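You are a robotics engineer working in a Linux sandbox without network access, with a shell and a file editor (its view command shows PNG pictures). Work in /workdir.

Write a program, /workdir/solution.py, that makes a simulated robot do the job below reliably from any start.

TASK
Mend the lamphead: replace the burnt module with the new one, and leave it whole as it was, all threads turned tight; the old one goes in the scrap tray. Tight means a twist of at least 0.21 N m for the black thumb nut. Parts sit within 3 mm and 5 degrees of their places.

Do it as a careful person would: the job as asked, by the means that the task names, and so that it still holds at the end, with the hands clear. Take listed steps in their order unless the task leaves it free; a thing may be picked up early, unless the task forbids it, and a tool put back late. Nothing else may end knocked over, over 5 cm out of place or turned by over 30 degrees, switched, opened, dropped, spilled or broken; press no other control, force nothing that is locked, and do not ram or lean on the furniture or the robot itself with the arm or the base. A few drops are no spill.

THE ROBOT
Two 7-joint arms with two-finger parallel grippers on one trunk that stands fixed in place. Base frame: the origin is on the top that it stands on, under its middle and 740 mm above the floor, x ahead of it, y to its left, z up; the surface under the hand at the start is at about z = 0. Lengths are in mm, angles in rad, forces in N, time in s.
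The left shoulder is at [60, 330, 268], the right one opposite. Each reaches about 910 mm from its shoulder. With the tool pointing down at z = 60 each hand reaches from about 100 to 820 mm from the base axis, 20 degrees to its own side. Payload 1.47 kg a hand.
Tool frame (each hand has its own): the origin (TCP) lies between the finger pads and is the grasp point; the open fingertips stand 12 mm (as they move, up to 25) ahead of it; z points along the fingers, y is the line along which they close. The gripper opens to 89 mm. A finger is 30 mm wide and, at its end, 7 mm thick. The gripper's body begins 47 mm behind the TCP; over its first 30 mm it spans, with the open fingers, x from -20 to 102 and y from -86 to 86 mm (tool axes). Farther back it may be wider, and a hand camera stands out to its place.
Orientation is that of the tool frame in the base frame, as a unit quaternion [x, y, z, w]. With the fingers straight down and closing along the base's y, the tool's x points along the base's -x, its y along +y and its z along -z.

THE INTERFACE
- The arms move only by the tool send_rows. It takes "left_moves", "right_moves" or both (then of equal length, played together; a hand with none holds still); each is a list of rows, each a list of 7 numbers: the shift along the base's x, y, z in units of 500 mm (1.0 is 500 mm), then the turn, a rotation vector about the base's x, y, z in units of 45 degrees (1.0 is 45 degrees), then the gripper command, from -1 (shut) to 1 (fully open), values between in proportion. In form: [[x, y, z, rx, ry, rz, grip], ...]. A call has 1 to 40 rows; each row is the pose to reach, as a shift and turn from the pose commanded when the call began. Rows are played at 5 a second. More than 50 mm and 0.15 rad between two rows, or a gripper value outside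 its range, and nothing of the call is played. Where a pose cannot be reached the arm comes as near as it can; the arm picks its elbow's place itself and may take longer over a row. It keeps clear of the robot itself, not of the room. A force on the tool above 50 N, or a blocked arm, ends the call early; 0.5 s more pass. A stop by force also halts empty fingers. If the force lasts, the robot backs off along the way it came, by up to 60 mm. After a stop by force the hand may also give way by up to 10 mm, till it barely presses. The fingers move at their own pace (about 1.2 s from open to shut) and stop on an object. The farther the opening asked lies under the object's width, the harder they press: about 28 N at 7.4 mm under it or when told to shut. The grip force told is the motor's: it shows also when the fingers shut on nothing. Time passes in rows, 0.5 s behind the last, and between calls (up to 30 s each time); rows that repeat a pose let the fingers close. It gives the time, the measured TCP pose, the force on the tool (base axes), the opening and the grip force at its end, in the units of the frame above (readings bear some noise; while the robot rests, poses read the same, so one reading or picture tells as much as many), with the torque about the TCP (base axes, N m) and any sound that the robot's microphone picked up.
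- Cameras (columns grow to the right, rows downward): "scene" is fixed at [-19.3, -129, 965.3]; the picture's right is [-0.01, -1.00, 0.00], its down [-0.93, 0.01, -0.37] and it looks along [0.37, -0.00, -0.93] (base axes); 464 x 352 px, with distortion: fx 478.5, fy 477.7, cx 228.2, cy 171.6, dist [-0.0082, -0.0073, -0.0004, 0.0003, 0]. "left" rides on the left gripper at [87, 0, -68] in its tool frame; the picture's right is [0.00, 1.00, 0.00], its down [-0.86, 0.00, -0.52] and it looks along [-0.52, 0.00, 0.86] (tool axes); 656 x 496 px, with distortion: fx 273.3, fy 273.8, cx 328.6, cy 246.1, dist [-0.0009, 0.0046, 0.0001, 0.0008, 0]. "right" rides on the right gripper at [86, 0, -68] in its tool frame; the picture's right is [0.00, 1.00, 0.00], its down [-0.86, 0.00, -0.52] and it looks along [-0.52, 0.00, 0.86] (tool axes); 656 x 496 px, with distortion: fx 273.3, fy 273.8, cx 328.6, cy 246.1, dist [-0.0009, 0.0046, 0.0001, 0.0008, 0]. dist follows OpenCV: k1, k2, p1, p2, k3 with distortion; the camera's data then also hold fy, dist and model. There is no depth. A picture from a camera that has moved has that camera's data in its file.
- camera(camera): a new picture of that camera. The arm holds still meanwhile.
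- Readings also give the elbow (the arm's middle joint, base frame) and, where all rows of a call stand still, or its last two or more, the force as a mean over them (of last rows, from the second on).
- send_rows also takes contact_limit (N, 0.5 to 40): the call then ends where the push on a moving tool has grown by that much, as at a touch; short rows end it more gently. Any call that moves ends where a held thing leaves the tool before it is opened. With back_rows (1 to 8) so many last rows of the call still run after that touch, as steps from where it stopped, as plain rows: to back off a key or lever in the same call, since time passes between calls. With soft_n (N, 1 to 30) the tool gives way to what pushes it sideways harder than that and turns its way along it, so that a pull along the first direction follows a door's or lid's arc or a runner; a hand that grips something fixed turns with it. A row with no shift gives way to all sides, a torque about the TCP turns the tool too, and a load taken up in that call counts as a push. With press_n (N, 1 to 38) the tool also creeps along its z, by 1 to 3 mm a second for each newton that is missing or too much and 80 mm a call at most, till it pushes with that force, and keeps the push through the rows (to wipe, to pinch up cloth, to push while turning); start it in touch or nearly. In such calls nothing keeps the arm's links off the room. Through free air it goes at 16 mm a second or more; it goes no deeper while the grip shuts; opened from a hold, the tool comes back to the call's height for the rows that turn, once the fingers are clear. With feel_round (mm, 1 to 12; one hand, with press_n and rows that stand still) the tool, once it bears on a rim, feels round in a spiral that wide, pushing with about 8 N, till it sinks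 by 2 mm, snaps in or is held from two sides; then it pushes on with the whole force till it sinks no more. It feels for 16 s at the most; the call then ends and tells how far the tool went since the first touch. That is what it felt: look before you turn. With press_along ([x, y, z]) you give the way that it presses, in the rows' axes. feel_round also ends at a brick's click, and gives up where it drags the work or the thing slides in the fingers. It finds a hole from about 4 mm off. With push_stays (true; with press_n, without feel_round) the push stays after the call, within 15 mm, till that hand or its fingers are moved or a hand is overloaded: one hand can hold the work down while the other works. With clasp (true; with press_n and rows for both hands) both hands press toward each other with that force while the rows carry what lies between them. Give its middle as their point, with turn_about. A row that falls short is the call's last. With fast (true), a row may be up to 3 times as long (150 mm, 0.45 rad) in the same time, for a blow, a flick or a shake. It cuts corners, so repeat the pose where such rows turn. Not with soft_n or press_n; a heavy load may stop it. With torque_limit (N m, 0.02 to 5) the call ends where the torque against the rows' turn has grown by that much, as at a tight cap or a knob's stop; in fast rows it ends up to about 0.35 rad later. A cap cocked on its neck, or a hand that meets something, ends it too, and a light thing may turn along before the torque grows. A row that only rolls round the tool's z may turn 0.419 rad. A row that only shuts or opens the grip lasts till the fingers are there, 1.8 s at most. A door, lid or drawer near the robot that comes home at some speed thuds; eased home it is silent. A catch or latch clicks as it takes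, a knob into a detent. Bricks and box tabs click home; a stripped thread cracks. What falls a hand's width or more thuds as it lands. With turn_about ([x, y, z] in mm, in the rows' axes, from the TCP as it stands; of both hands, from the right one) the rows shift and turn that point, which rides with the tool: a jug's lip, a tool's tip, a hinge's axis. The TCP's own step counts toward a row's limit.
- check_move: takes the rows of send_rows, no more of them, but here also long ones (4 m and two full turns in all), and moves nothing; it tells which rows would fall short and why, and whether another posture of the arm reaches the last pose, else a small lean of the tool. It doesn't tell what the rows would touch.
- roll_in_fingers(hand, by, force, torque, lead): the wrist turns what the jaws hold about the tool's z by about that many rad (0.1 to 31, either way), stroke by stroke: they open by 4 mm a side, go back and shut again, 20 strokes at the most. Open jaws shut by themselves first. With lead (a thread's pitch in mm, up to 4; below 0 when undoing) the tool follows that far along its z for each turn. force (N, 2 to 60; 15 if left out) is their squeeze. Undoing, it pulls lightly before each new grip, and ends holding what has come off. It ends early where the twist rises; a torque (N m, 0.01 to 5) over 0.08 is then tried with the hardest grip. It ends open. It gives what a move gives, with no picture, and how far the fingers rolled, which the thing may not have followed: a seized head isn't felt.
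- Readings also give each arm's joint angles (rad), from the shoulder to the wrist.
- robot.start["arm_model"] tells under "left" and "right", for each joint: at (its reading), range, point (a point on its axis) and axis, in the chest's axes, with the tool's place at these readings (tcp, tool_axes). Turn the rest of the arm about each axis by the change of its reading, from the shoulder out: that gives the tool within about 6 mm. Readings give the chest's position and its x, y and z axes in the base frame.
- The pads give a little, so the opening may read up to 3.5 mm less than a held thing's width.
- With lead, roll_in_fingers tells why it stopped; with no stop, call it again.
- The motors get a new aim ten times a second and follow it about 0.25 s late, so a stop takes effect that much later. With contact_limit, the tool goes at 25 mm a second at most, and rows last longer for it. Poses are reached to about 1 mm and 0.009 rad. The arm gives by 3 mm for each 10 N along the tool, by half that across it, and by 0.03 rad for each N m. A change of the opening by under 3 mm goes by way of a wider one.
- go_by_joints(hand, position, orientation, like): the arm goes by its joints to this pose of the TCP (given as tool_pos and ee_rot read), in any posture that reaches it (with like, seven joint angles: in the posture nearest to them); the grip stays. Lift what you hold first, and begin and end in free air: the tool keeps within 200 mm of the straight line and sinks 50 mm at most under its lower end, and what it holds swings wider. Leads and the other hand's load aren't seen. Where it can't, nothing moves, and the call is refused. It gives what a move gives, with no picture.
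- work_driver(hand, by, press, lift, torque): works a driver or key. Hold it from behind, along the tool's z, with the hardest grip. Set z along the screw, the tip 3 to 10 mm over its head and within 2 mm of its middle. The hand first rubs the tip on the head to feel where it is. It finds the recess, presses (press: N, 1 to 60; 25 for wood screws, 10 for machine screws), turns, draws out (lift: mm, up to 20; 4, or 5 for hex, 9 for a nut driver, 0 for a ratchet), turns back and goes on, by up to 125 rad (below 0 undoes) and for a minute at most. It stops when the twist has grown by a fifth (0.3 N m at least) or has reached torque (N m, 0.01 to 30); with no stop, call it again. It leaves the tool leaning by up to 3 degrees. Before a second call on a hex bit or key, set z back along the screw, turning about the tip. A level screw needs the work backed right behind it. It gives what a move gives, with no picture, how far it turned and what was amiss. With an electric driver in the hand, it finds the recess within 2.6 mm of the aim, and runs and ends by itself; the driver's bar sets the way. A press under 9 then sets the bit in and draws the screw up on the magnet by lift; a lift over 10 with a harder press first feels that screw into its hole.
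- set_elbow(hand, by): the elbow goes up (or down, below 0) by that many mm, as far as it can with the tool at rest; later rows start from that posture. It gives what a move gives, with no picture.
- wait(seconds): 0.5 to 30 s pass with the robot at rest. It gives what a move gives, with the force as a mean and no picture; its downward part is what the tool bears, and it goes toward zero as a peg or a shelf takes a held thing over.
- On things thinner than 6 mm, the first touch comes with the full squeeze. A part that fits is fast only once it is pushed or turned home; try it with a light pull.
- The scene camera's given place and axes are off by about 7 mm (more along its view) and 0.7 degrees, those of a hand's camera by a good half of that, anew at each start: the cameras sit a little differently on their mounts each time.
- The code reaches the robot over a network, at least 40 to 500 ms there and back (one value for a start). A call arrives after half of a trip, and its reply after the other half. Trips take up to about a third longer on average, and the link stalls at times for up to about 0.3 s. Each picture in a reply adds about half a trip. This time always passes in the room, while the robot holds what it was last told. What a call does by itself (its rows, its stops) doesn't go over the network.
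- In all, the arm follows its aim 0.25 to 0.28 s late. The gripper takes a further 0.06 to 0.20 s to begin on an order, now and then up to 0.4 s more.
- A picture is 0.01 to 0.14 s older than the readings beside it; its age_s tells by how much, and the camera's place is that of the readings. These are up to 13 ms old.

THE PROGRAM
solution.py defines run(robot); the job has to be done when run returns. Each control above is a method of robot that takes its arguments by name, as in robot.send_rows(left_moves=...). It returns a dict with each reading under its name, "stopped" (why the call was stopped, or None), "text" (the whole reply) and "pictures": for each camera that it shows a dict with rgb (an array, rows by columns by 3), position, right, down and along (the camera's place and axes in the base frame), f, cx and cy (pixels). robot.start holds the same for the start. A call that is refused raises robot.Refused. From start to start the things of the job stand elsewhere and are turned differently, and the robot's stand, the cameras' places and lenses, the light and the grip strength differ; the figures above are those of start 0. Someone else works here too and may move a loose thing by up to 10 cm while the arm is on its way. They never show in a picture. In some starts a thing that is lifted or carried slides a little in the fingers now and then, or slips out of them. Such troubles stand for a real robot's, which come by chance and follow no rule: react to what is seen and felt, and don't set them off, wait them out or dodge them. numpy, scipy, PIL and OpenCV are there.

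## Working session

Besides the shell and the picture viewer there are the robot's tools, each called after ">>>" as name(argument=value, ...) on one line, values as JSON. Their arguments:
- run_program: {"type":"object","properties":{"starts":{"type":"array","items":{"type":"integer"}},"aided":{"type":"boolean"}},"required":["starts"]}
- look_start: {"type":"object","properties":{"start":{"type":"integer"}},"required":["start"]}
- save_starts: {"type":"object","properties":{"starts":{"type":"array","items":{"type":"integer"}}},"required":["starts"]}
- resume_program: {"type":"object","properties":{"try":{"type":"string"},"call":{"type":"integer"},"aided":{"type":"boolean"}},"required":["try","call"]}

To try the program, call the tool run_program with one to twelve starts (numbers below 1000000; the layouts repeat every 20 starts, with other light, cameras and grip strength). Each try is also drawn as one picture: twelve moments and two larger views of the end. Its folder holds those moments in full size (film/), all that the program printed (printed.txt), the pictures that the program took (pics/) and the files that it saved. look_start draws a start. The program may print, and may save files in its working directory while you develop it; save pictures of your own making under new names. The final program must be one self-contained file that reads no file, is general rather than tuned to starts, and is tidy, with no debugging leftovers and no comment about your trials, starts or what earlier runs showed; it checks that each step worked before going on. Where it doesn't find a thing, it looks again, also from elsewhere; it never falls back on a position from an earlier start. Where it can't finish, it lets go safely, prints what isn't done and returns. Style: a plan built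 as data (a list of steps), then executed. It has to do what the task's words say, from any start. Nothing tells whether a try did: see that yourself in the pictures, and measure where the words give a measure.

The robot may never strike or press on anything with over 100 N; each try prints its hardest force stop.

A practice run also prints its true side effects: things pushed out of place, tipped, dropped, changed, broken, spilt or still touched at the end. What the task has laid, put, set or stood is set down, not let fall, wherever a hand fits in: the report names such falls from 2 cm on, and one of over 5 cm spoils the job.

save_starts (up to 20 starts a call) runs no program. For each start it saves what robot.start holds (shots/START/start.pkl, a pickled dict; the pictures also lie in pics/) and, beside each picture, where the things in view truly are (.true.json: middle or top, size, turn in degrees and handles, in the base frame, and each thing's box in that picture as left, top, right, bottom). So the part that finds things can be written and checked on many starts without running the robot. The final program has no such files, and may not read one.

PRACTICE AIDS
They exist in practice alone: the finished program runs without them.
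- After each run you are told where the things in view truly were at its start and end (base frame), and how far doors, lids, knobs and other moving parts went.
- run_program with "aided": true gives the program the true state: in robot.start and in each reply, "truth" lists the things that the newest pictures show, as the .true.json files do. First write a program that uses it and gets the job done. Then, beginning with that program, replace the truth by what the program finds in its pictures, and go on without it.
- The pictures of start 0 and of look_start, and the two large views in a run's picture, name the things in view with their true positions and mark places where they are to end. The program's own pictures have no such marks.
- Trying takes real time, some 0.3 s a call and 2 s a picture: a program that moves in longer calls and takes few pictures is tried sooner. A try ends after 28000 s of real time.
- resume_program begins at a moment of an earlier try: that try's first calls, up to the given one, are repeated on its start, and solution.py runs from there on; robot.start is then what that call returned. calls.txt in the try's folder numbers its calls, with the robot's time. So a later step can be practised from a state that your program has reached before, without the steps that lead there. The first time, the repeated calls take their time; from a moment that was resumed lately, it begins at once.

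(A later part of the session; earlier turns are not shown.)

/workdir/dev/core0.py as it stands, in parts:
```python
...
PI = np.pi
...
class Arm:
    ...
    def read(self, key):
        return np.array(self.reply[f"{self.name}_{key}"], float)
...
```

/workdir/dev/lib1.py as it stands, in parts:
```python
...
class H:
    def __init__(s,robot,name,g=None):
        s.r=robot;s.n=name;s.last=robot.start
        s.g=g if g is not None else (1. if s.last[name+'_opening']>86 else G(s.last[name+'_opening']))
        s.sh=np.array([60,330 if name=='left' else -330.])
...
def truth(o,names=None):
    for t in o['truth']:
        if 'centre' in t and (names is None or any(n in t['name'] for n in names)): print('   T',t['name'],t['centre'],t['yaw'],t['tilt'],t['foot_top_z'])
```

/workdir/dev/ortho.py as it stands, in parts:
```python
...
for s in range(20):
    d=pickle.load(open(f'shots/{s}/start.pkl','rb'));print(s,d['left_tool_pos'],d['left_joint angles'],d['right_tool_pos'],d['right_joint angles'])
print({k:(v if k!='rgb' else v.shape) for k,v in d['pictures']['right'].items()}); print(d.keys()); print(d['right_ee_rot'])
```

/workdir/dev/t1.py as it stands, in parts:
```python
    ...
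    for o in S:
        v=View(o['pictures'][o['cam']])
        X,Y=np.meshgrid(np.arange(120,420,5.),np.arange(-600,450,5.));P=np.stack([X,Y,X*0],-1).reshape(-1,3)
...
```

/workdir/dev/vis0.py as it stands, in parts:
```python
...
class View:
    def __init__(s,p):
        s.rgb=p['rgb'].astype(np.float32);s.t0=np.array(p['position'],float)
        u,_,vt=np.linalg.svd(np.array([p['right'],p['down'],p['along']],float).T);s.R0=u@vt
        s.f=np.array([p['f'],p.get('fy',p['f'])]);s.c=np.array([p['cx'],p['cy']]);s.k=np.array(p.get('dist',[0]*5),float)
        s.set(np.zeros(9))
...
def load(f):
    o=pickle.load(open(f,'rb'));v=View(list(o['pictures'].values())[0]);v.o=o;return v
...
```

View /workdir/dev/m.png

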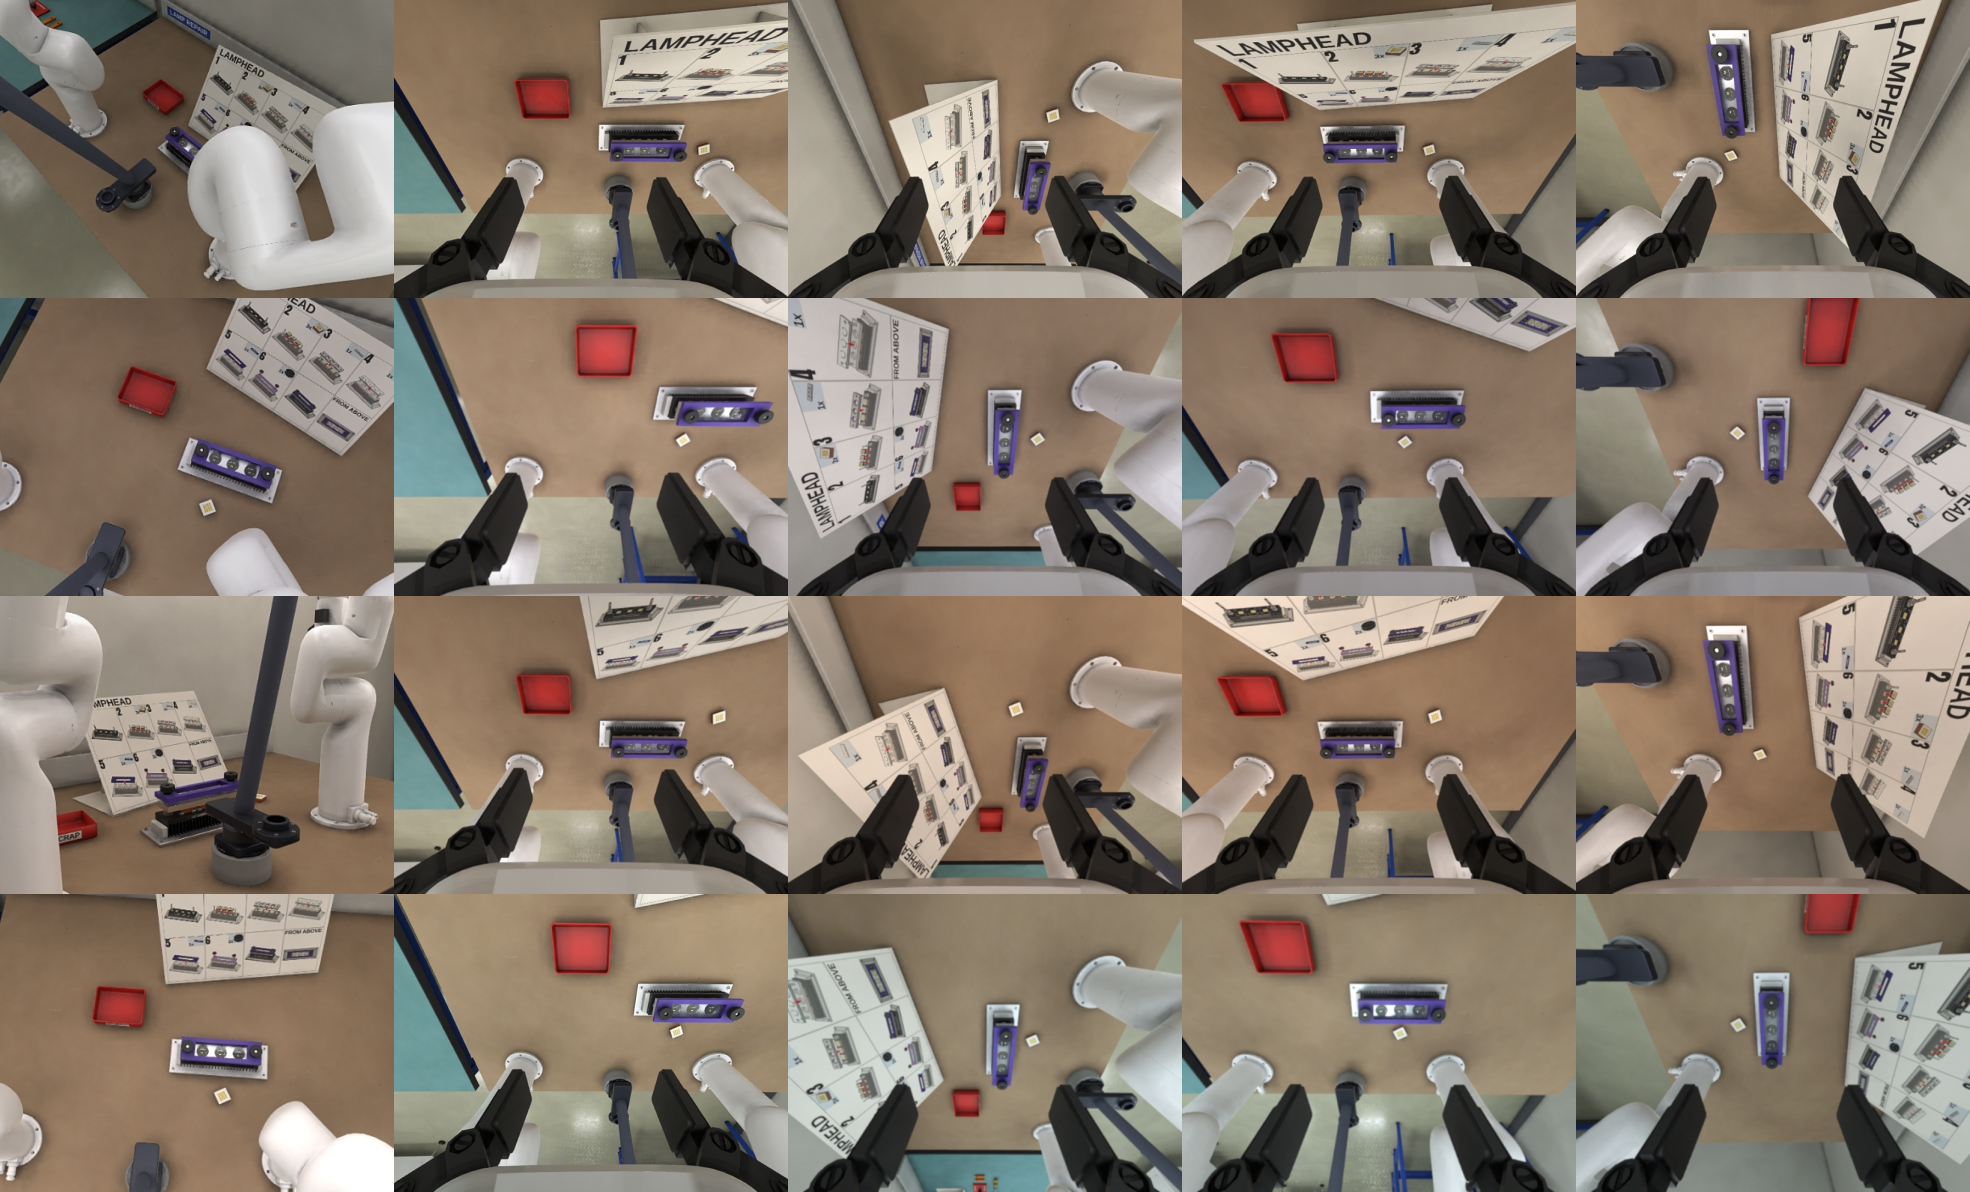

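```bash
mkdir -p /workdir/src; cd /workdir; cat > src/a_geometry.py <<'E'
"""Mend the lamphead: open it, swap the burnt module for the new one and close it again.

Lengths are in mm, angles in rad. Poses are 4x4 matrices in the base frame. A thing's frame lies in
the middle of its underside, x along its length. A hand's frame lies at the TCP, with z pointing
back along the fingers, y along the line on which they close and x away from the hand's camera.
"""
from dataclasses import dataclass, field

import cv2
import numpy as np
from numpy import pi as PI
from numpy.linalg import inv, norm
from scipy import ndimage
from scipy.optimize import least_squares
from scipy.spatial.transform import Rotation


class Trouble(Exception):
    """A step did not go as it should; it may be tried again."""


# ---------------------------------------------------------------- geometry

def wrap(angle, period=2 * PI):
    return (angle + period / 2) % period - period / 2


def twist(vector):
    """The pose made of a shift and a rotation vector."""
    pose = np.eye(4)
    pose[:3, 3] = vector[:3]
    pose[:3, :3] = Rotation.from_rotvec(vector[3:6]).as_matrix()
    return pose


def frame(x=0.0, y=0.0, z=0.0, yaw=0.0):
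    return twist([x, y, z, 0, 0, yaw])


def yaw_of(pose):
    return np.arctan2(pose[1, 0] - pose[0, 1], pose[0, 0] + pose[1, 1])


def upright(pose, z):
    """The level pose with this one's place and heading, at the height z."""
    return frame(pose[0, 3], pose[1, 3], z, yaw_of(pose))


def raised(pose, height):
    return frame(z=height) @ pose


def gap(start, goal):
    """Shift and rotation vector, in base axes, from one pose to another."""
    turn = Rotation.from_matrix(goal[:3, :3] @ start[:3, :3].T).as_rotvec()
    return np.r_[goal[:3, 3] - start[:3, 3], turn]


def shifted(pose, step):
    """The pose after a step as gap() gives it."""
    moved = twist(step)
    moved[:3, :3] = moved[:3, :3] @ pose[:3, :3]
    moved[:3, 3] += pose[:3, 3]
    return moved


def apart(one, other):
    return norm(one[:2, 3] - other[:2, 3])


def carry(pose, points):
    return points @ pose[:3, :3].T + pose[:3, 3]


def lattice(xs, ys, z):
    """Points of a level grid, indexed by x and y."""
    x, y = np.meshgrid(xs, ys, indexing="ij")
    return np.stack([x, y, np.full(x.shape, float(z))], -1)


def slab(back, front, half_width, z):
    """Points that cover a level rectangle, at most 12 mm apart."""
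    xs = np.linspace(back, front, int((front - back) / 12) + 2)
    ys = np.linspace(-half_width, half_width, int(half_width / 6) + 2)
    return lattice(xs, ys, z).reshape(-1, 3)


# ---------------------------------------------------------------- the things

@dataclass(frozen=True)
class Shape:
    length: float
    width: float
    height: float
    tone: str                 # the colour measure that sets it off from the table
    symmetry: float = PI      # turn after which it looks the same; 0 for a round thing
    walls: bool = True        # whether its sides share that colour
    grip: float = 0.0         # height of the TCP over its underside when it is held
    window: tuple = ()        # length and width of a cut-out in its middle
    bores: tuple = ()         # place along its length and radius of round holes

    def depth(self, x, y):
        """How far points lie outside its outline (below 0: inside)."""
        if not self.symmetry:
            return np.hypot(x, y) - self.width / 2
        return np.maximum(abs(x) - self.length / 2, abs(y) - self.width / 2)

    def solid(self, x, y):
        inside = self.depth(x, y) < 0
        if self.window:
            inside &= (abs(x) > self.window[0] / 2) | (abs(y) > self.window[1] / 2)
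        for place, radius in self.bores:
            inside &= np.hypot(x - place, y) > radius
        return inside

    def outline(self):
        """Points on the edges of its top and their outward normals."""
        if self.symmetry:
            edges = [box_edge(self.length, self.width, 1)]
        else:
            edges = [round_edge(0, self.width / 2, 1)]
        if self.window:
            edges.append(box_edge(*self.window, -1))
        edges += [round_edge(place, radius, -1) for place, radius in self.bores]
        points, normals = np.concatenate(edges).transpose(1, 0, 2)
        return raised_points(points, self.height), raised_points(normals, 0)


def raised_points(points, z):
    return np.c_[points, np.full(len(points), float(z))]


def box_edge(length, width, outward):
    along = np.linspace(2 - length / 2, length / 2 - 2, max(18, int(length / 3)))
    across = np.linspace(1.5 - width / 2, width / 2 - 1.5, int(width / 1.7))
    return np.array([[(x, s * width / 2), (0, s * outward)] for x in along for s in (-1, 1)]
                    + [[(s * length / 2, y), (s * outward, 0)] for y in across for s in (-1, 1)])


def round_edge(place, radius, outward):
    angles = np.linspace(0, 2 * PI, int(3 * radius), endpoint=False)
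    rays = np.c_[np.cos(angles), np.sin(angles)]
    return np.stack([rays * radius + (place, 0), rays * outward], 1)


STUDS = (-80.0, 80.0)         # along the lamphead
NESTS = (-44.0, 0.0, 44.0)
STUD_TOP = 104.0
NEST_FLOOR = 45.0
TRAY_FLOOR = 4.0

NUT = Shape(30, 30, 18, "dark", symmetry=0, grip=27.5)
HOOD = Shape(192, 56, 11, "purple", grip=23.0, window=(130, 30))
LENS = Shape(184, 50, 9, "glass", grip=23.8)
REFLECTOR = Shape(184, 44, 12, "metal", walls=False, grip=25.0,
                  bores=tuple((x, 14.0) for x in NESTS) + tuple((x, 4.6) for x in STUDS))
MODULE = Shape(32, 32, 12, "white", symmetry=PI / 2, walls=False, grip=28.0)
BURNT = Shape(32, 32, 12, "dark", symmetry=PI / 2, grip=28.0)
TRAY = Shape(130, 100, 30, "red")
LEAFLET = Shape(420, 200, 270, "paper")
LEAFLET_SLOPE = 2.0

E
cat > src/b_vision.py <<'E'

# ---------------------------------------------------------------- seeing

def camera_pose(picture):
    u, _, vt = np.linalg.svd(np.array([picture["right"], picture["down"], picture["along"]], float).T)
    pose = frame(*picture["position"])
    pose[:3, :3] = u @ vt
    return pose


def fingertip(opening):
    """How far the fingertips stand ahead of the TCP."""
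    return np.interp(opening, [20, 32, 44, 50, 56, 70, 89], [24.8, 24.3, 23.4, 22.8, 21.7, 19, 12])


@dataclass
class Camera:
    """A hand's camera: its stated seat on the hand, that seat's error and the table's colour in it."""
    seat: np.ndarray
    error: np.ndarray = field(default_factory=lambda: np.eye(4))
    table: np.ndarray = None

    def learn_table(self, views):
        ground = lattice(np.arange(120, 420, 6), np.arange(-600, 600, 6), 0).reshape(-1, 3)
        colours = np.concatenate([np.stack([view.sample(hue, ground) for hue in view.hues], 1)
                                  [view.sample(view.clear, ground) > 0.99] for view in views])
        self.table = np.median(colours, 0)
        for _ in range(3):
            self.table = np.median(colours[abs(colours - self.table).max(1) < 0.06], 0)


class View:
    """One picture of a hand's camera, with its geometry and its colour measures."""

    def __init__(self, camera, picture, opening):
        self.camera = camera
        self.stated = camera_pose(picture)
        self.hand = self.stated @ inv(camera.seat)
        self.focal = np.array([picture["f"], picture.get("fy", picture["f"])])
        self.centre = np.array([picture["cx"], picture["cy"]])
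        self.distortion = picture.get("dist", np.zeros(5))
        self.rgb = picture["rgb"].astype(np.float32)
        red, green, blue = np.log(cv2.GaussianBlur(self.rgb, (0, 0), 1.0) + 6).transpose(2, 0, 1)
        self.hues = (red - blue, red - 2 * green + blue)
        self.light = green
        self.clear = self.past_gripper(opening)
        self.measures = {}

    @property
    def pose(self):
        return self.stated @ self.camera.error

    def project(self, points):
        """Pixels of points; those far outside the field of view land far outside the picture."""
        local = carry(inv(self.pose), points)
        flat = np.clip(local[..., :2] / np.maximum(local[..., 2:], 1.0), -2.5, 2.5)
        x, y = flat[..., 0], flat[..., 1]
        k1, k2, p1, p2, k3 = self.distortion
        r2 = x * x + y * y
        gain = 1 + r2 * (k1 + r2 * (k2 + r2 * k3))
        bent = np.stack([x * gain + 2 * p1 * x * y + p2 * (r2 + 2 * x * x),
                         y * gain + p1 * (r2 + 2 * y * y) + 2 * p2 * x * y], -1)
        return bent * self.focal + self.centre

    def sample(self, image, points):
        return pixels(image, self.project(points))

    def cover(self, mask, points):
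        """Blank the picture of a convex body in a mask."""
        corners = np.clip(self.project(points), -2000, 2000).astype(np.int32)
        cv2.fillConvexPoly(mask, cv2.convexHull(corners), 0)

    def past_gripper(self, opening):
        """1 where the gripper does not hide the room."""
        mask = np.ones(self.light.shape, np.float32)
        mask[int(0.9 * len(mask)):] = 0
        inner, tip = opening / 2, fingertip(opening)
        finger = [(x, inner + y, z) for x in (-17, 17) for y, z in ((-2, -tip - 2), (11, -tip - 2), (-2, 22), (24, 22))]
        linkage = [(x, y, z) for x in (-21, 21) for y, z in ((inner + 2, 6), (inner + 25, 6), (inner + 50, 50), (8, 60))]
        for side in (-1, 1):
            for body in (finger, linkage):
                self.cover(mask, carry(self.hand, np.array(body) * (1, side, 1)))
        return mask

    def measure(self, name):
        """A picture that is near 0 on the bare table and near 1 on things of the named colour."""
        if not self.measures:
            cool, tint = self.camera.table[0] - self.hues[0], self.hues[1] - self.camera.table[1]
            odd = np.hypot(cool, 0.7 * tint)
            plain = (odd < 0.05) & (self.clear > 0)
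            level = np.median(self.light[plain] if plain.sum() > 500 else self.light)
            light = self.light - level
            red, green, blue = (self.rgb / np.exp(level)).transpose(2, 0, 1)
            warmth = np.exp(self.camera.table[0] / 2)
            self.measures = {
                "table": ((odd < 0.055) & (light > -0.8)).astype(np.float32),
                "purple": (blue - green + 0.15) / 0.75,
                "red": -cool / 0.9,
                "glass": np.clip(cool / 0.09, -0.5, 1.0),
                "metal": np.clip(cool / 0.32, -0.5, 1.0),
                "white": np.clip(np.minimum(light / 0.35, odd / 0.12), -0.3, 1.2),
                "dark": 1.15 - (red - 0.5 * blue) / (warmth - 0.5 / warmth) * 1.3,
            }
        return self.measures[name]


def pixels(image, places):
    return ndimage.map_coordinates(image, [places[..., 1], places[..., 0]], order=1, cval=0.0)


def overhead(views, name, points, hidden=()):
    """Per view, a colour measure at these points and whether they are seen past the hidden bodies."""
    for view in views:
        mask = view.clear.copy()
        for body in hidden:
            view.cover(mask, body)
        places = view.project(points)
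        value = np.clip(2.5 * pixels(view.measure(name), places) - 0.75, 0, 1)
        yield value, pixels(mask, places) > 0.99


def best_match(picture, points, template, size, yaws):
    """The pose in an overhead picture that suits a template (x, y -> weights) best, and its score."""
    cell = points[1, 0, 0] - points[0, 0, 0]
    span = np.arange(-int(size / cell), int(size / cell) + 1) * cell
    scores = []
    for yaw in yaws:
        local = carry(frame(yaw=-yaw), lattice(span, span, 0))
        weights = template(local[..., 0], local[..., 1]).astype(np.float32)
        response = cv2.filter2D(picture.astype(np.float32), -1, weights, borderType=cv2.BORDER_CONSTANT)
        place = np.unravel_index(response.argmax(), response.shape)
        scores.append((response[place], *points[place][:2], yaw))
    score, x, y, yaw = max(scores)
    return frame(x, y, 0, yaw), score


def search(views, shape, around, reach, hidden=()):
    """The likeliest pose of a thing that lies level at the height of `around`, and a score up to 1."""
    size = np.hypot(shape.length, shape.width) / 2 + 12
    cell = 2.0 if reach < 300 else 3.0
    span = np.arange(-reach - size, reach + size, cell)
    floor = around[2, 3]
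    points = lattice(around[0, 3] + span, around[1, 3] + span, floor + shape.height * (0.6 if shape.walls else 1))
    total, weight = 0.003, 0.01
    for view, (value, seen) in zip(views, overhead(views, shape.tone, points, hidden)):
        sharpness = seen * (300 / norm(points - view.pose[:3, 3], axis=-1)) ** 2
        total, weight = total + value * sharpness, weight + sharpness

    def template(x, y):
        inside = shape.solid(x, y)
        outside = (shape.depth(x, y) < 11) & ~ndimage.binary_dilation(inside, iterations=1 + shape.walls)
        return inside / inside.sum() - outside / outside.sum()

    step = 8 / size if shape.symmetry else PI
    yaws = yaw_of(around) + np.arange(-0.5, 0.5, step / (shape.symmetry or PI)) * shape.symmetry
    pose, score = best_match(total / weight, points, template, size, yaws)
    return raised(pose, floor), score


def edges(view, shape, pose, reach):
    """Look across the outline for its edges: model points, pixels found, their normals, points in view."""
    points, normals = shape.outline()
    if shape.walls:
        facing = ((carry(inv(pose), view.pose[:3, 3]) - points) * normals).sum(1) > 0
        points[facing, 2] = 0
    places = view.project(carry(pose, points))
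    along = view.project(carry(pose, points + 0.1 * np.cross((0, 0, 1), normals))) - places
    along /= norm(along, axis=1, keepdims=True) + 1e-9
    across = along[:, ::-1] * (1, -1)
    across *= np.sign(((view.project(carry(pose, points + 0.1 * normals)) - places) * across).sum(1))[:, None]
    offsets = np.arange(-reach - 2, reach + 2.1, 0.5)
    lines = places[:, None] + offsets[:, None] * across[:, None]
    profile = sum(pixels(view.measure(shape.tone), lines + k * along[:, None]) for k in (-1.5, 0, 1.5)) / 3
    fall = -2 * ndimage.gaussian_filter1d(profile, 1.6, axis=1, order=1, mode="nearest")
    peak = np.clip((fall * np.exp(-0.5 * (offsets / (1.3 * reach)) ** 2)).argmax(1), 1, len(offsets) - 2)
    before, top, after = (fall[np.arange(len(points)), peak + k] for k in (-1, 0, 1))
    offset = offsets[peak] + 0.5 * np.clip(0.5 * (before - after) / np.minimum(before - 2 * top + after, -1e-6), -1, 1)
    found = places + offset[:, None] * across
    visible = (pixels(view.clear, found - 2 * across) > 0.99) & (pixels(view.clear, found + 3 * across) > 0.99)
    if shape.tone in ("glass", "metal"):
        visible &= sum(pixels(view.measure("table"), found + k * across) for k in (3, 4.5, 6)) > 1.5
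    good = visible & (top > 0.05) & (abs(offset) < reach)
    return points[good], found[good], across[good], visible.sum()


def refine(views, shape, pose, spread, reach=10, calibrate=False):
    """Fit a thing's outline to its edges; spread is how far each of its six freedoms is in doubt.

    With calibrate, the error of the camera's seat is fitted as well. Gives the pose and the share
    of the outline in view that lies on an edge.
    """
    camera = views[0].camera
    spread = np.r_[spread, 0.5, [3, 3, 3, 0.01, 0.01, 0.01] if calibrate else []]
    state = np.zeros(len(spread))

    def misfits(state):
        change = state * spread
        if calibrate:
            camera.error = twist(change[7:])
        moved = pose @ twist(change[:6])
        return np.concatenate([((view.project(carry(moved, points)) - found) * across).sum(1) + change[6]
                               for view, (points, found, across, _) in zip(views, seen)])

    for width in (reach, 0.7 * reach, 0.4 * reach, 3, 3):
        seen = [edges(view, shape, pose @ twist((state * spread)[:6]), max(width, 3)) for view in views]
        scale = max(0.5, width / 5)
        state = least_squares(lambda s: np.r_[np.arcsinh(misfits(s) / scale) * 0.7, s], state, method="lm").x
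    support = (abs(misfits(state)) < 1.3).sum() / max(25, sum(count for *_, count in seen))
    return pose @ twist((state * spread)[:6]), support


LEVEL = (8, 8, 0.01, 1e-5, 1e-5, 0.1)        # spread of a thing that lies on a known floor
HELD = (4, 0.7, 3, 0.004, 0.1, 0.01)         # and of one between the finger pads


def find_leaflet(points, bare):
    """The leaflet's pose, from the straight foot and the two ends of what hides the table."""
    def template(x, y):
        half = LEAFLET.length / 2
        foot = (abs(x) < half) & (y > 0) & (y < 40)
        front = (abs(x) < half) & (y < 0) & (y > -20)
        ends = (abs(x) > half) & (abs(x) < half + 40) & (y > 0) & (y < 40)
        return foot / foot.sum() - 0.5 * front / front.sum() - 0.5 * ends / ends.sum()

    pose, score = best_match(~bare, points, template, LEAFLET.length / 2 + 50, np.radians(np.arange(-150, -29, 2)))
    return pose @ frame(y=LEAFLET.width / 2), score

E
cat > dev/vt.py <<'E'
import sys,pickle,time
exec(open('/workdir/src/a_geometry.py').read()+open('/workdir/src/b_vision.py').read())
def handpose(r,n):
    p=frame(*r[n+'_tool_pos']);p[:3,:3]=Rotation.from_quat(r[n+'_ee_rot']).as_matrix()*[-1,1,-1];return p
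def cams(s):
    d=pickle.load(open(f'/workdir/shots/{s}/start.pkl','rb'))
    return {n:Camera(inv(handpose(d,n))@camera_pose(d['pictures'][n])) for n in ('left','right')}
def mk(o,C):
    if isinstance(o,str): o=pickle.load(open(o,'rb'))
    n=list(o['pictures'])[0];v=View(C[n],o['pictures'][n],o['reading'][n+'_opening']);v.o=o;v.n=n;return v
def survey(s,run='013'):
    C=cams(s);V=[mk(o,C) for o in pickle.load(open(f'/workdir/runs/{run}_start{s}/survey.pkl','rb')) if o['cam']!='scene']
    for n in C: C[n].learn_table([v for v in V if v.n==n])
    return C,V
def tr(views,name,low=None):
    T=[t for v in views for t in v.o['truth'] if t['name']==name and (low is None or (t['centre'][2]<20)==low)]
    return [frame(*t['centre'][:2],t['foot_top_z'][0],np.radians(t['yaw'])) for t in T]
def err(p,t,sym=PI):
    g=gap(t,p);return f"{g[0]:.2f} {g[1]:.2f} {g[2]:.2f} yaw {np.degrees(wrap(yaw_of(p)-yaw_of(t),sym or 1e-9)):.2f}"
def draw(v,shape=None,pose=None,mask=True):
    im=v.rgb.astype(np.uint8)[:,:,::-1].copy()
    if mask: im[cv2.morphologyEx(v.clear,cv2.MORPH_GRADIENT,np.ones((2,2)))>0]=(0,255,255)
    if shape is not None:
        P,f,a,c=edges(v,shape,pose,3)
        for q in v.project(carry(pose,shape.outline()[0])): cv2.circle(im,tuple(int(k) for k in q.round()),0,(0,0,255))
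        for q in f: cv2.circle(im,tuple(int(k) for k in q.round()),1,(0,255,0))
    return im
def mont(ims,cols,sc=1,out='/workdir/dev/m.png'):
    ims=[cv2.resize(i,None,fx=sc,fy=sc,interpolation=cv2.INTER_AREA) for i in ims]
    while len(ims)%cols: ims.append(ims[0]*0)
    cv2.imwrite(out,np.vstack([np.hstack(ims[i:i+cols]) for i in range(0,len(ims),cols)]))
E
cat > dev/t2.py <<'E'
exec(open('dev/vt.py').read())
ims=[]
for s in [0,1,2,3,4,5,6,7,8,9,13,14]:
    t0=time.time();C,V=survey(s)
    P=lattice(np.arange(0,800,5.),np.arange(-800,800,5.),0)
    bare=np.any([(v>.5)&k for v,k in overhead(V,'table',P)],0)
    bare=~ndimage.binary_opening(~bare,iterations=1)
    ims.append(np.dstack([bare[::-1,::-1]*255]*3).astype(np.uint8))
    lf,sc=find_leaflet(P,bare);print(s,'leaf',err(lf,tr(V,'lamphead leaflet')[0]),round(sc,2),end=' | ')
    p,sc=search(V,HOOD,frame(350,0,79,-PI/2),600);print('hood',err(p,tr(V,'lamp hood')[0]),round(sc,2),end=' | ')
    p,sc=search(V,TRAY,frame(350,0,0,-PI/2),600);print('tray',err(p,tr(V,'scrap tray')[0]),round(sc,2),end=' | ')
    p,sc=search(V,MODULE,frame(350,0,0,-PI/2),600);print('mod',err(p,tr(V,'module',True)[0],PI/2),round(sc,2),round(time.time()-t0,1))
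mont(ims,4)
E
python3 dev/t2.py
```

```text
0 leaf 13.94 -9.49 0.00 yaw 1.00 0.95 | hood 1.00 -2.00 0.00 yaw 0.04 0.65 | tray 0.99 3.99 0.00 yaw 2.64 0.8 | mod -0.63 -2.63 0.00 yaw -11.05 0.74 4.1
1 leaf 5.76 -1.02 0.00 yaw 0.00 0.92 | hood 2.00 1.00 0.00 yaw 0.04 0.58 | tray -1.01 3.99 0.00 yaw 2.64 0.75 | mod 3.37 0.37 0.00 yaw 0.19 0.75 3.0
2 leaf 9.76 3.02 0.00 yaw 0.00 0.91 | hood 3.00 1.00 0.00 yaw 0.04 0.43 | tray 0.99 2.99 0.00 yaw 0.26 0.69 | mod -0.63 4.37 0.00 yaw 2.19 0.66 3.4
3 leaf 6.00 1.00 0.00 yaw 0.00 0.94 | hood 1.00 0.00 0.00 yaw 0.04 0.67 | tray -0.01 -1.01 0.00 yaw -3.36 0.75 | mod 0.37 2.37 0.00 yaw -9.81 0.82 2.5
4 leaf 6.13 -4.56 0.00 yaw -1.00 0.95 | hood 1.00 1.00 0.00 yaw 0.04 0.69 | tray 0.99 -2.01 0.00 yaw 2.64 0.77 | mod 1.37 -0.63 0.00 yaw -6.58 0.8 2.3
5 leaf 4.45 -1.55 0.00 yaw 1.00 0.96 | hood -1.00 2.00 0.00 yaw 0.04 0.71 | tray -1.01 4.99 0.00 yaw 2.64 0.84 | mod -1.63 -0.63 0.00 yaw -0.05 0.93 2.3
6 leaf 11.94 -6.49 0.00 yaw -2.00 0.96 | hood 0.00 -2.00 0.00 yaw 0.04 0.7 | tray 2.99 -2.01 0.00 yaw -2.23 0.8 | mod -0.63 -3.63 0.00 yaw 1.24 0.8 2.3
7 leaf 8.03 -0.81 0.00 yaw 1.00 0.94 | hood -1.00 1.00 0.00 yaw 0.04 0.54 | tray 1.99 0.99 0.00 yaw 2.64 0.82 | mod 1.37 1.37 0.00 yaw -1.81 0.79 2.4
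8 leaf 3.00 -4.00 0.00 yaw -1.00 0.97 | hood -1.00 -1.00 0.00 yaw 0.04 0.69 | tray -1.01 4.99 0.00 yaw 2.64 0.83 | mod 1.37 0.37 0.00 yaw -2.58 0.9 3.3
9 leaf 3.76 -4.02 0.00 yaw 0.00 0.96 | hood 1.00 1.00 0.00 yaw 0.04 0.72 | tray 3.99 3.99 0.00 yaw -2.23 0.83 | mod 1.37 -0.63 0.00 yaw 2.24 0.92 3.8
13 leaf 11.48 2.36 0.00 yaw 1.00 0.95 | hood -2.00 2.00 0.00 yaw 0.04 0.64 | tray 0.99 -1.01 0.00 yaw 2.64 0.76 | mod -2.63 5.37 0.00 yaw -21.05 0.68 4.5
14 leaf 1.00 -1.00 0.00 yaw -2.00 0.96 | hood 0.00 2.00 0.00 yaw 0.04 0.71 | tray -0.01 1.99 0.00 yaw 2.64 0.85 | mod -0.63 3.37 0.00 yaw -1.81 0.9 2.9
```

View /workdir/dev/m.png

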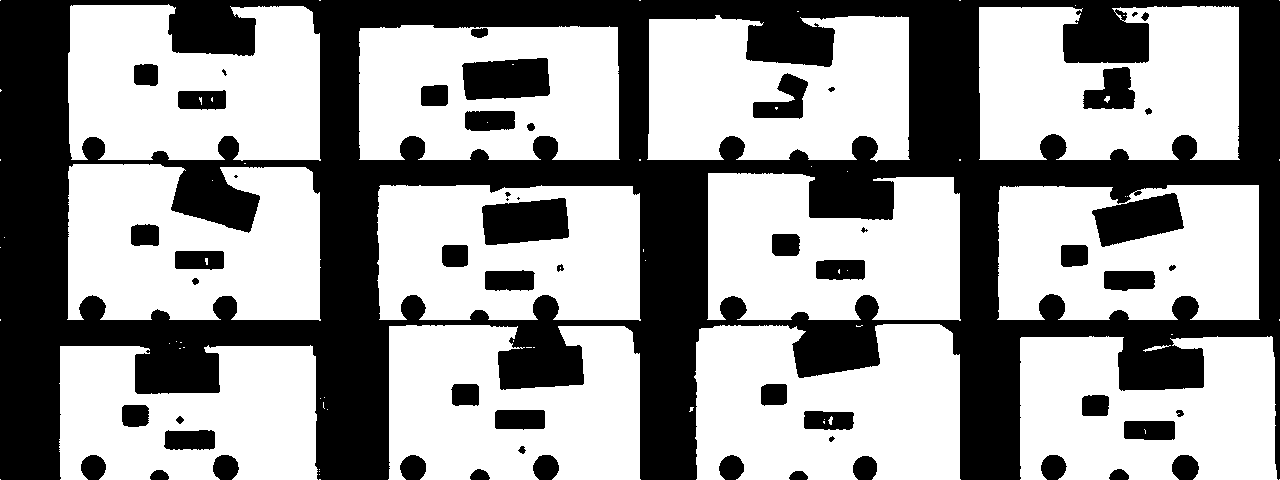

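```bash
cd /workdir; cat > dev/t3.py <<'E'
exec(open('dev/vt.py').read())
C,V=survey(0)
A=[mk('runs/002_start0/a%d.pkl'%i,C) for i in [0,1,2,3,4,5,6,13]]
t0=time.time()
p,s=refine(A,HOOD,frame(302,-203,79,-PI/2+.02),LEVEL,16,True)
print(err(p,frame(300,-200,79,-PI/2)),s,gap(np.eye(4),C['right'].error).round(4),time.time()-t0)
rng=np.random.default_rng(0)
ims=[]
def T(v,name):
    t=[t for t in v.o['truth'] if t['name']==name]
    if not t: return None
    t.sort(key=lambda t:np.hypot(*(np.array(t['centre'][:2])-v.hand[:2,3])));t=t[0]
    return frame(*t['centre'][:2],t['foot_top_z'][0],np.radians(t['yaw'])),t['tilt']
def test(f,shape,name,held):
    v=mk(f,C);t=T(v,name)
    if t is None: print(f,'no truth');return
    t,tilt=t
    if held:
        t=t@frame(yaw=-wrap(yaw_of(t)-yaw_of(v.hand),shape.symmetry or 1e-9)*0)
        if not shape.symmetry: t=frame(*t[:3,3],yaw_of(v.hand))
        elif shape.symmetry<2: t=frame(*t[:3,3],yaw_of(v.hand)+wrap(yaw_of(t)-yaw_of(v.hand),PI/2))
        out=[]
        for k in range(3):
            p0=t@twist(rng.normal(size=6)*[2,.3,1.5,0,.02,.002]*(k>0))
            p,s=refine([v],shape,p0,HELD,16);out.append((p,s))
        print(f[5:],'held',' | '.join(err(p,t,shape.symmetry)+' pitch %.2f s%.2f'%(np.degrees(gap(t,p)[3:5]@t[:2,1]),s) for p,s in out),tilt)
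    else:
        q,sc=search([v],shape,frame(t[0,3]+30,t[1,3]-20,t[2,3],yaw_of(t)+.2),120)
        p,s=refine([v],shape,q,LEVEL,10)
        print(f[5:],'search',err(q,t,shape.symmetry),'%.2f'%sc,'| fit',err(p,t,shape.symmetry),'s%.2f'%s)
    ims.append(draw(v,shape,p))
R='runs/010_start0/'
for n,sh,name in [('refl',REFLECTOR,'reflector block'),('lens',LENS,'lens plate'),('hood',HOOD,'lamp hood')]:
    test(R+n+'0_0.pkl',sh,name,0);test(R+n+'1.pkl',sh,name,0);test(R+n+'2.pkl',sh,name,1);test(R+n+'3.pkl',sh,name,1)
R='runs/011_start0/'
for k in '0':
    test(R+'nut%s_0_0.pkl'%k,NUT,'black thumb nut',0);test(R+'nut%s_1.pkl'%k,NUT,'black thumb nut',0);test(R+'nut%s_2.pkl'%k,NUT,'black thumb nut',1);test(R+'nut%s_3.pkl'%k,NUT,'black thumb nut',1)
R='runs/009_start0/'
for k in range(4): test(R+'nm%d.pkl'%k,MODULE,'module',k>1)
mont(ims,4,.72)
E
python3 dev/t3.py
```

```text
Traceback (most recent call last):
  File "/workdir/dev/t3.py", line 3, in <module>
    A=[mk('runs/002_start0/a%d.pkl'%i,C) for i in [0,1,2,3,4,5,6,13]]
       ~~^^^^^^^^^^^^^^^^^^^^^^^^^^^^^^^
  File "<string>", line 10, in mk
KeyError: 'reading'
```

View /workdir/dev/m.png

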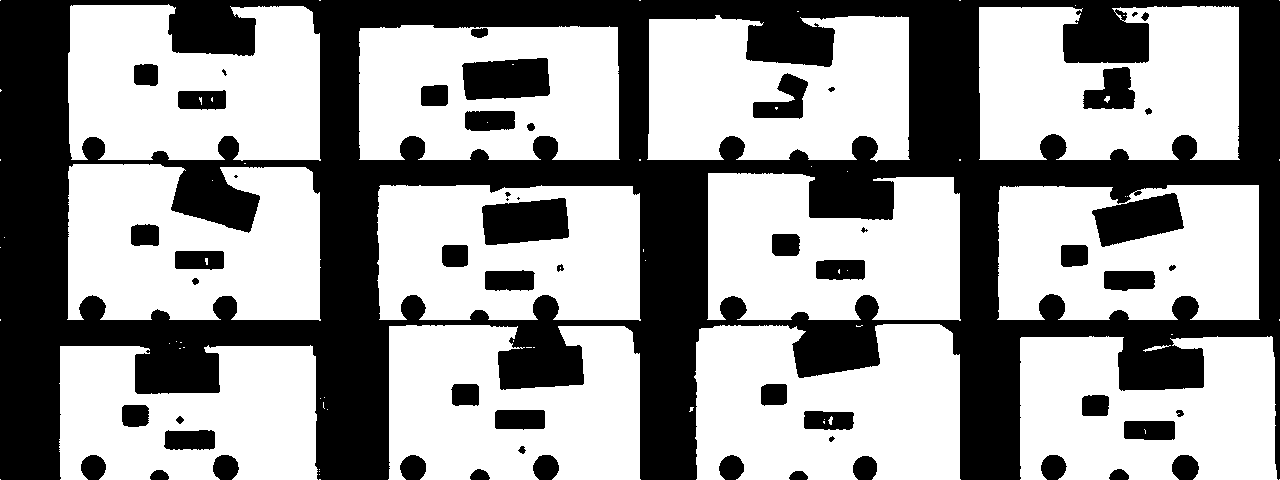

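```bash
cd /workdir; sed -i "s/o\['reading'\]\[n+'_opening'\]/o.get('reading',{n+'_opening':89})[n+'_opening']/" dev/vt.py; python3 dev/t3.py
```

```text
0.07 -0.06 0.00 yaw 0.02 0.5135363790186125 [-1.6336  2.5814  1.8937 -0.0026  0.003  -0.0044] 0.9428627490997314
010_start0/refl0_0.pkl search -0.59 -0.59 0.00 yaw -1.14 0.63 | fit -0.38 -1.08 0.00 yaw 0.02 s0.93
010_start0/refl1.pkl search -0.59 -0.59 0.00 yaw -1.14 0.80 | fit 0.24 -0.33 0.00 yaw -0.14 s0.84
010_start0/refl2.pkl held -0.31 -0.51 0.66 yaw -0.04 pitch -0.10 s0.78 | -0.31 -0.51 0.66 yaw -0.04 pitch -0.11 s0.78 | -0.32 -0.51 0.66 yaw -0.04 pitch -0.11 s0.78 0
010_start0/refl3.pkl held 0.10 -0.45 1.06 yaw -0.15 pitch 0.12 s0.94 | 0.10 -0.47 1.05 yaw -0.15 pitch 0.12 s0.94 | 0.10 -0.44 1.06 yaw -0.15 pitch 0.12 s0.94 0
010_start0/lens0_0.pkl search -1.34 -3.34 0.00 yaw -1.67 0.97 | fit -0.16 -0.01 -0.00 yaw -0.34 s0.97
010_start0/lens1.pkl search 0.66 -3.34 0.00 yaw -1.67 0.83 | fit 0.49 -0.44 -0.00 yaw 0.18 s0.99
010_start0/lens2.pkl held 0.61 -0.67 -0.83 yaw -0.31 pitch 0.10 s0.99 | 0.62 -0.67 -0.83 yaw -0.31 pitch 0.10 s0.99 | 0.62 -0.67 -0.83 yaw -0.31 pitch 0.10 s0.99 0
010_start0/lens3.pkl held 0.28 -0.58 0.28 yaw 0.10 pitch 0.18 s1.00 | 0.28 -0.58 0.29 yaw 0.10 pitch 0.19 s1.00 | 0.28 -0.58 0.28 yaw 0.10 pitch 0.18 s1.00 0
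010_start0/hood0_0.pkl search 0.00 -2.00 0.00 yaw -0.78 0.90 | fit 0.27 -0.59 -0.00 yaw -0.34 s0.62
010_start0/hood1.pkl search 0.00 -4.00 0.00 yaw -0.78 0.76 | fit -0.08 -3.96 -0.00 yaw -0.26 s0.38
010_start0/hood2.pkl held 0.26 -0.20 -1.41 yaw 0.25 pitch 0.19 s0.62 | 0.26 -0.20 -1.41 yaw 0.25 pitch 0.19 s0.62 | 0.09 14.01 3.22 yaw 0.20 pitch -1.96 s0.47 0
010_start0/hood3.pkl held 0.16 -0.76 -0.90 yaw 0.12 pitch 0.05 s0.62 | 0.16 -0.76 -0.90 yaw 0.12 pitch 0.05 s0.62 | 0.16 -0.76 -0.89 yaw 0.12 pitch 0.05 s0.62 0
011_start0/nut0_0_0.pkl search 0.79 -1.21 0.00 yaw -0.00 0.91 | fit 0.25 -0.35 -0.00 yaw 0.00 s0.67
011_start0/nut0_1.pkl search -1.21 -71.21 0.00 yaw -0.00 0.68 | fit -1.02 -68.99 -0.00 yaw -0.00 s0.30
011_start0/nut0_2.pkl held 0.84 -3.23 0.86 yaw 0.00 pitch 5.70 s0.69 | 0.79 -2.71 1.33 yaw -0.00 pitch 6.42 s0.68 | 0.88 -3.46 0.66 yaw -0.00 pitch 5.39 s0.69 0
011_start0/nut0_3.pkl held 0.34 -5.52 -1.91 yaw 0.00 pitch 8.17 s0.69 | 0.42 -5.44 -1.88 yaw 0.00 pitch 8.56 s0.61 | 0.46 -4.04 -0.54 yaw 0.00 pitch 10.09 s0.73 0
009_start0/nm0.pkl search -0.63 1.37 0.00 yaw 6.17 0.94 | fit 0.20 0.42 -0.00 yaw 0.82 s1.00
009_start0/nm1.pkl search -0.63 -0.63 0.00 yaw 6.17 0.76 | fit 0.24 0.22 -0.00 yaw 0.53 s1.00
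009_start0/nm2.pkl held -0.02 0.05 -0.12 yaw -0.08 pitch 0.46 s0.97 | 0.18 -0.47 -0.64 yaw -0.20 pitch 0.15 s1.00 | 0.36 -1.13 -1.26 yaw -0.12 pitch -0.24 s1.00 0
009_start0/nm3.pkl held -0.10 0.29 -0.04 yaw 0.17 pitch -0.80 s0.90 | 0.20 0.25 -0.17 yaw 0.26 pitch -0.89 s0.97 | 0.53 -1.67 -1.89 yaw 0.17 pitch -2.20 s0.93 0
```

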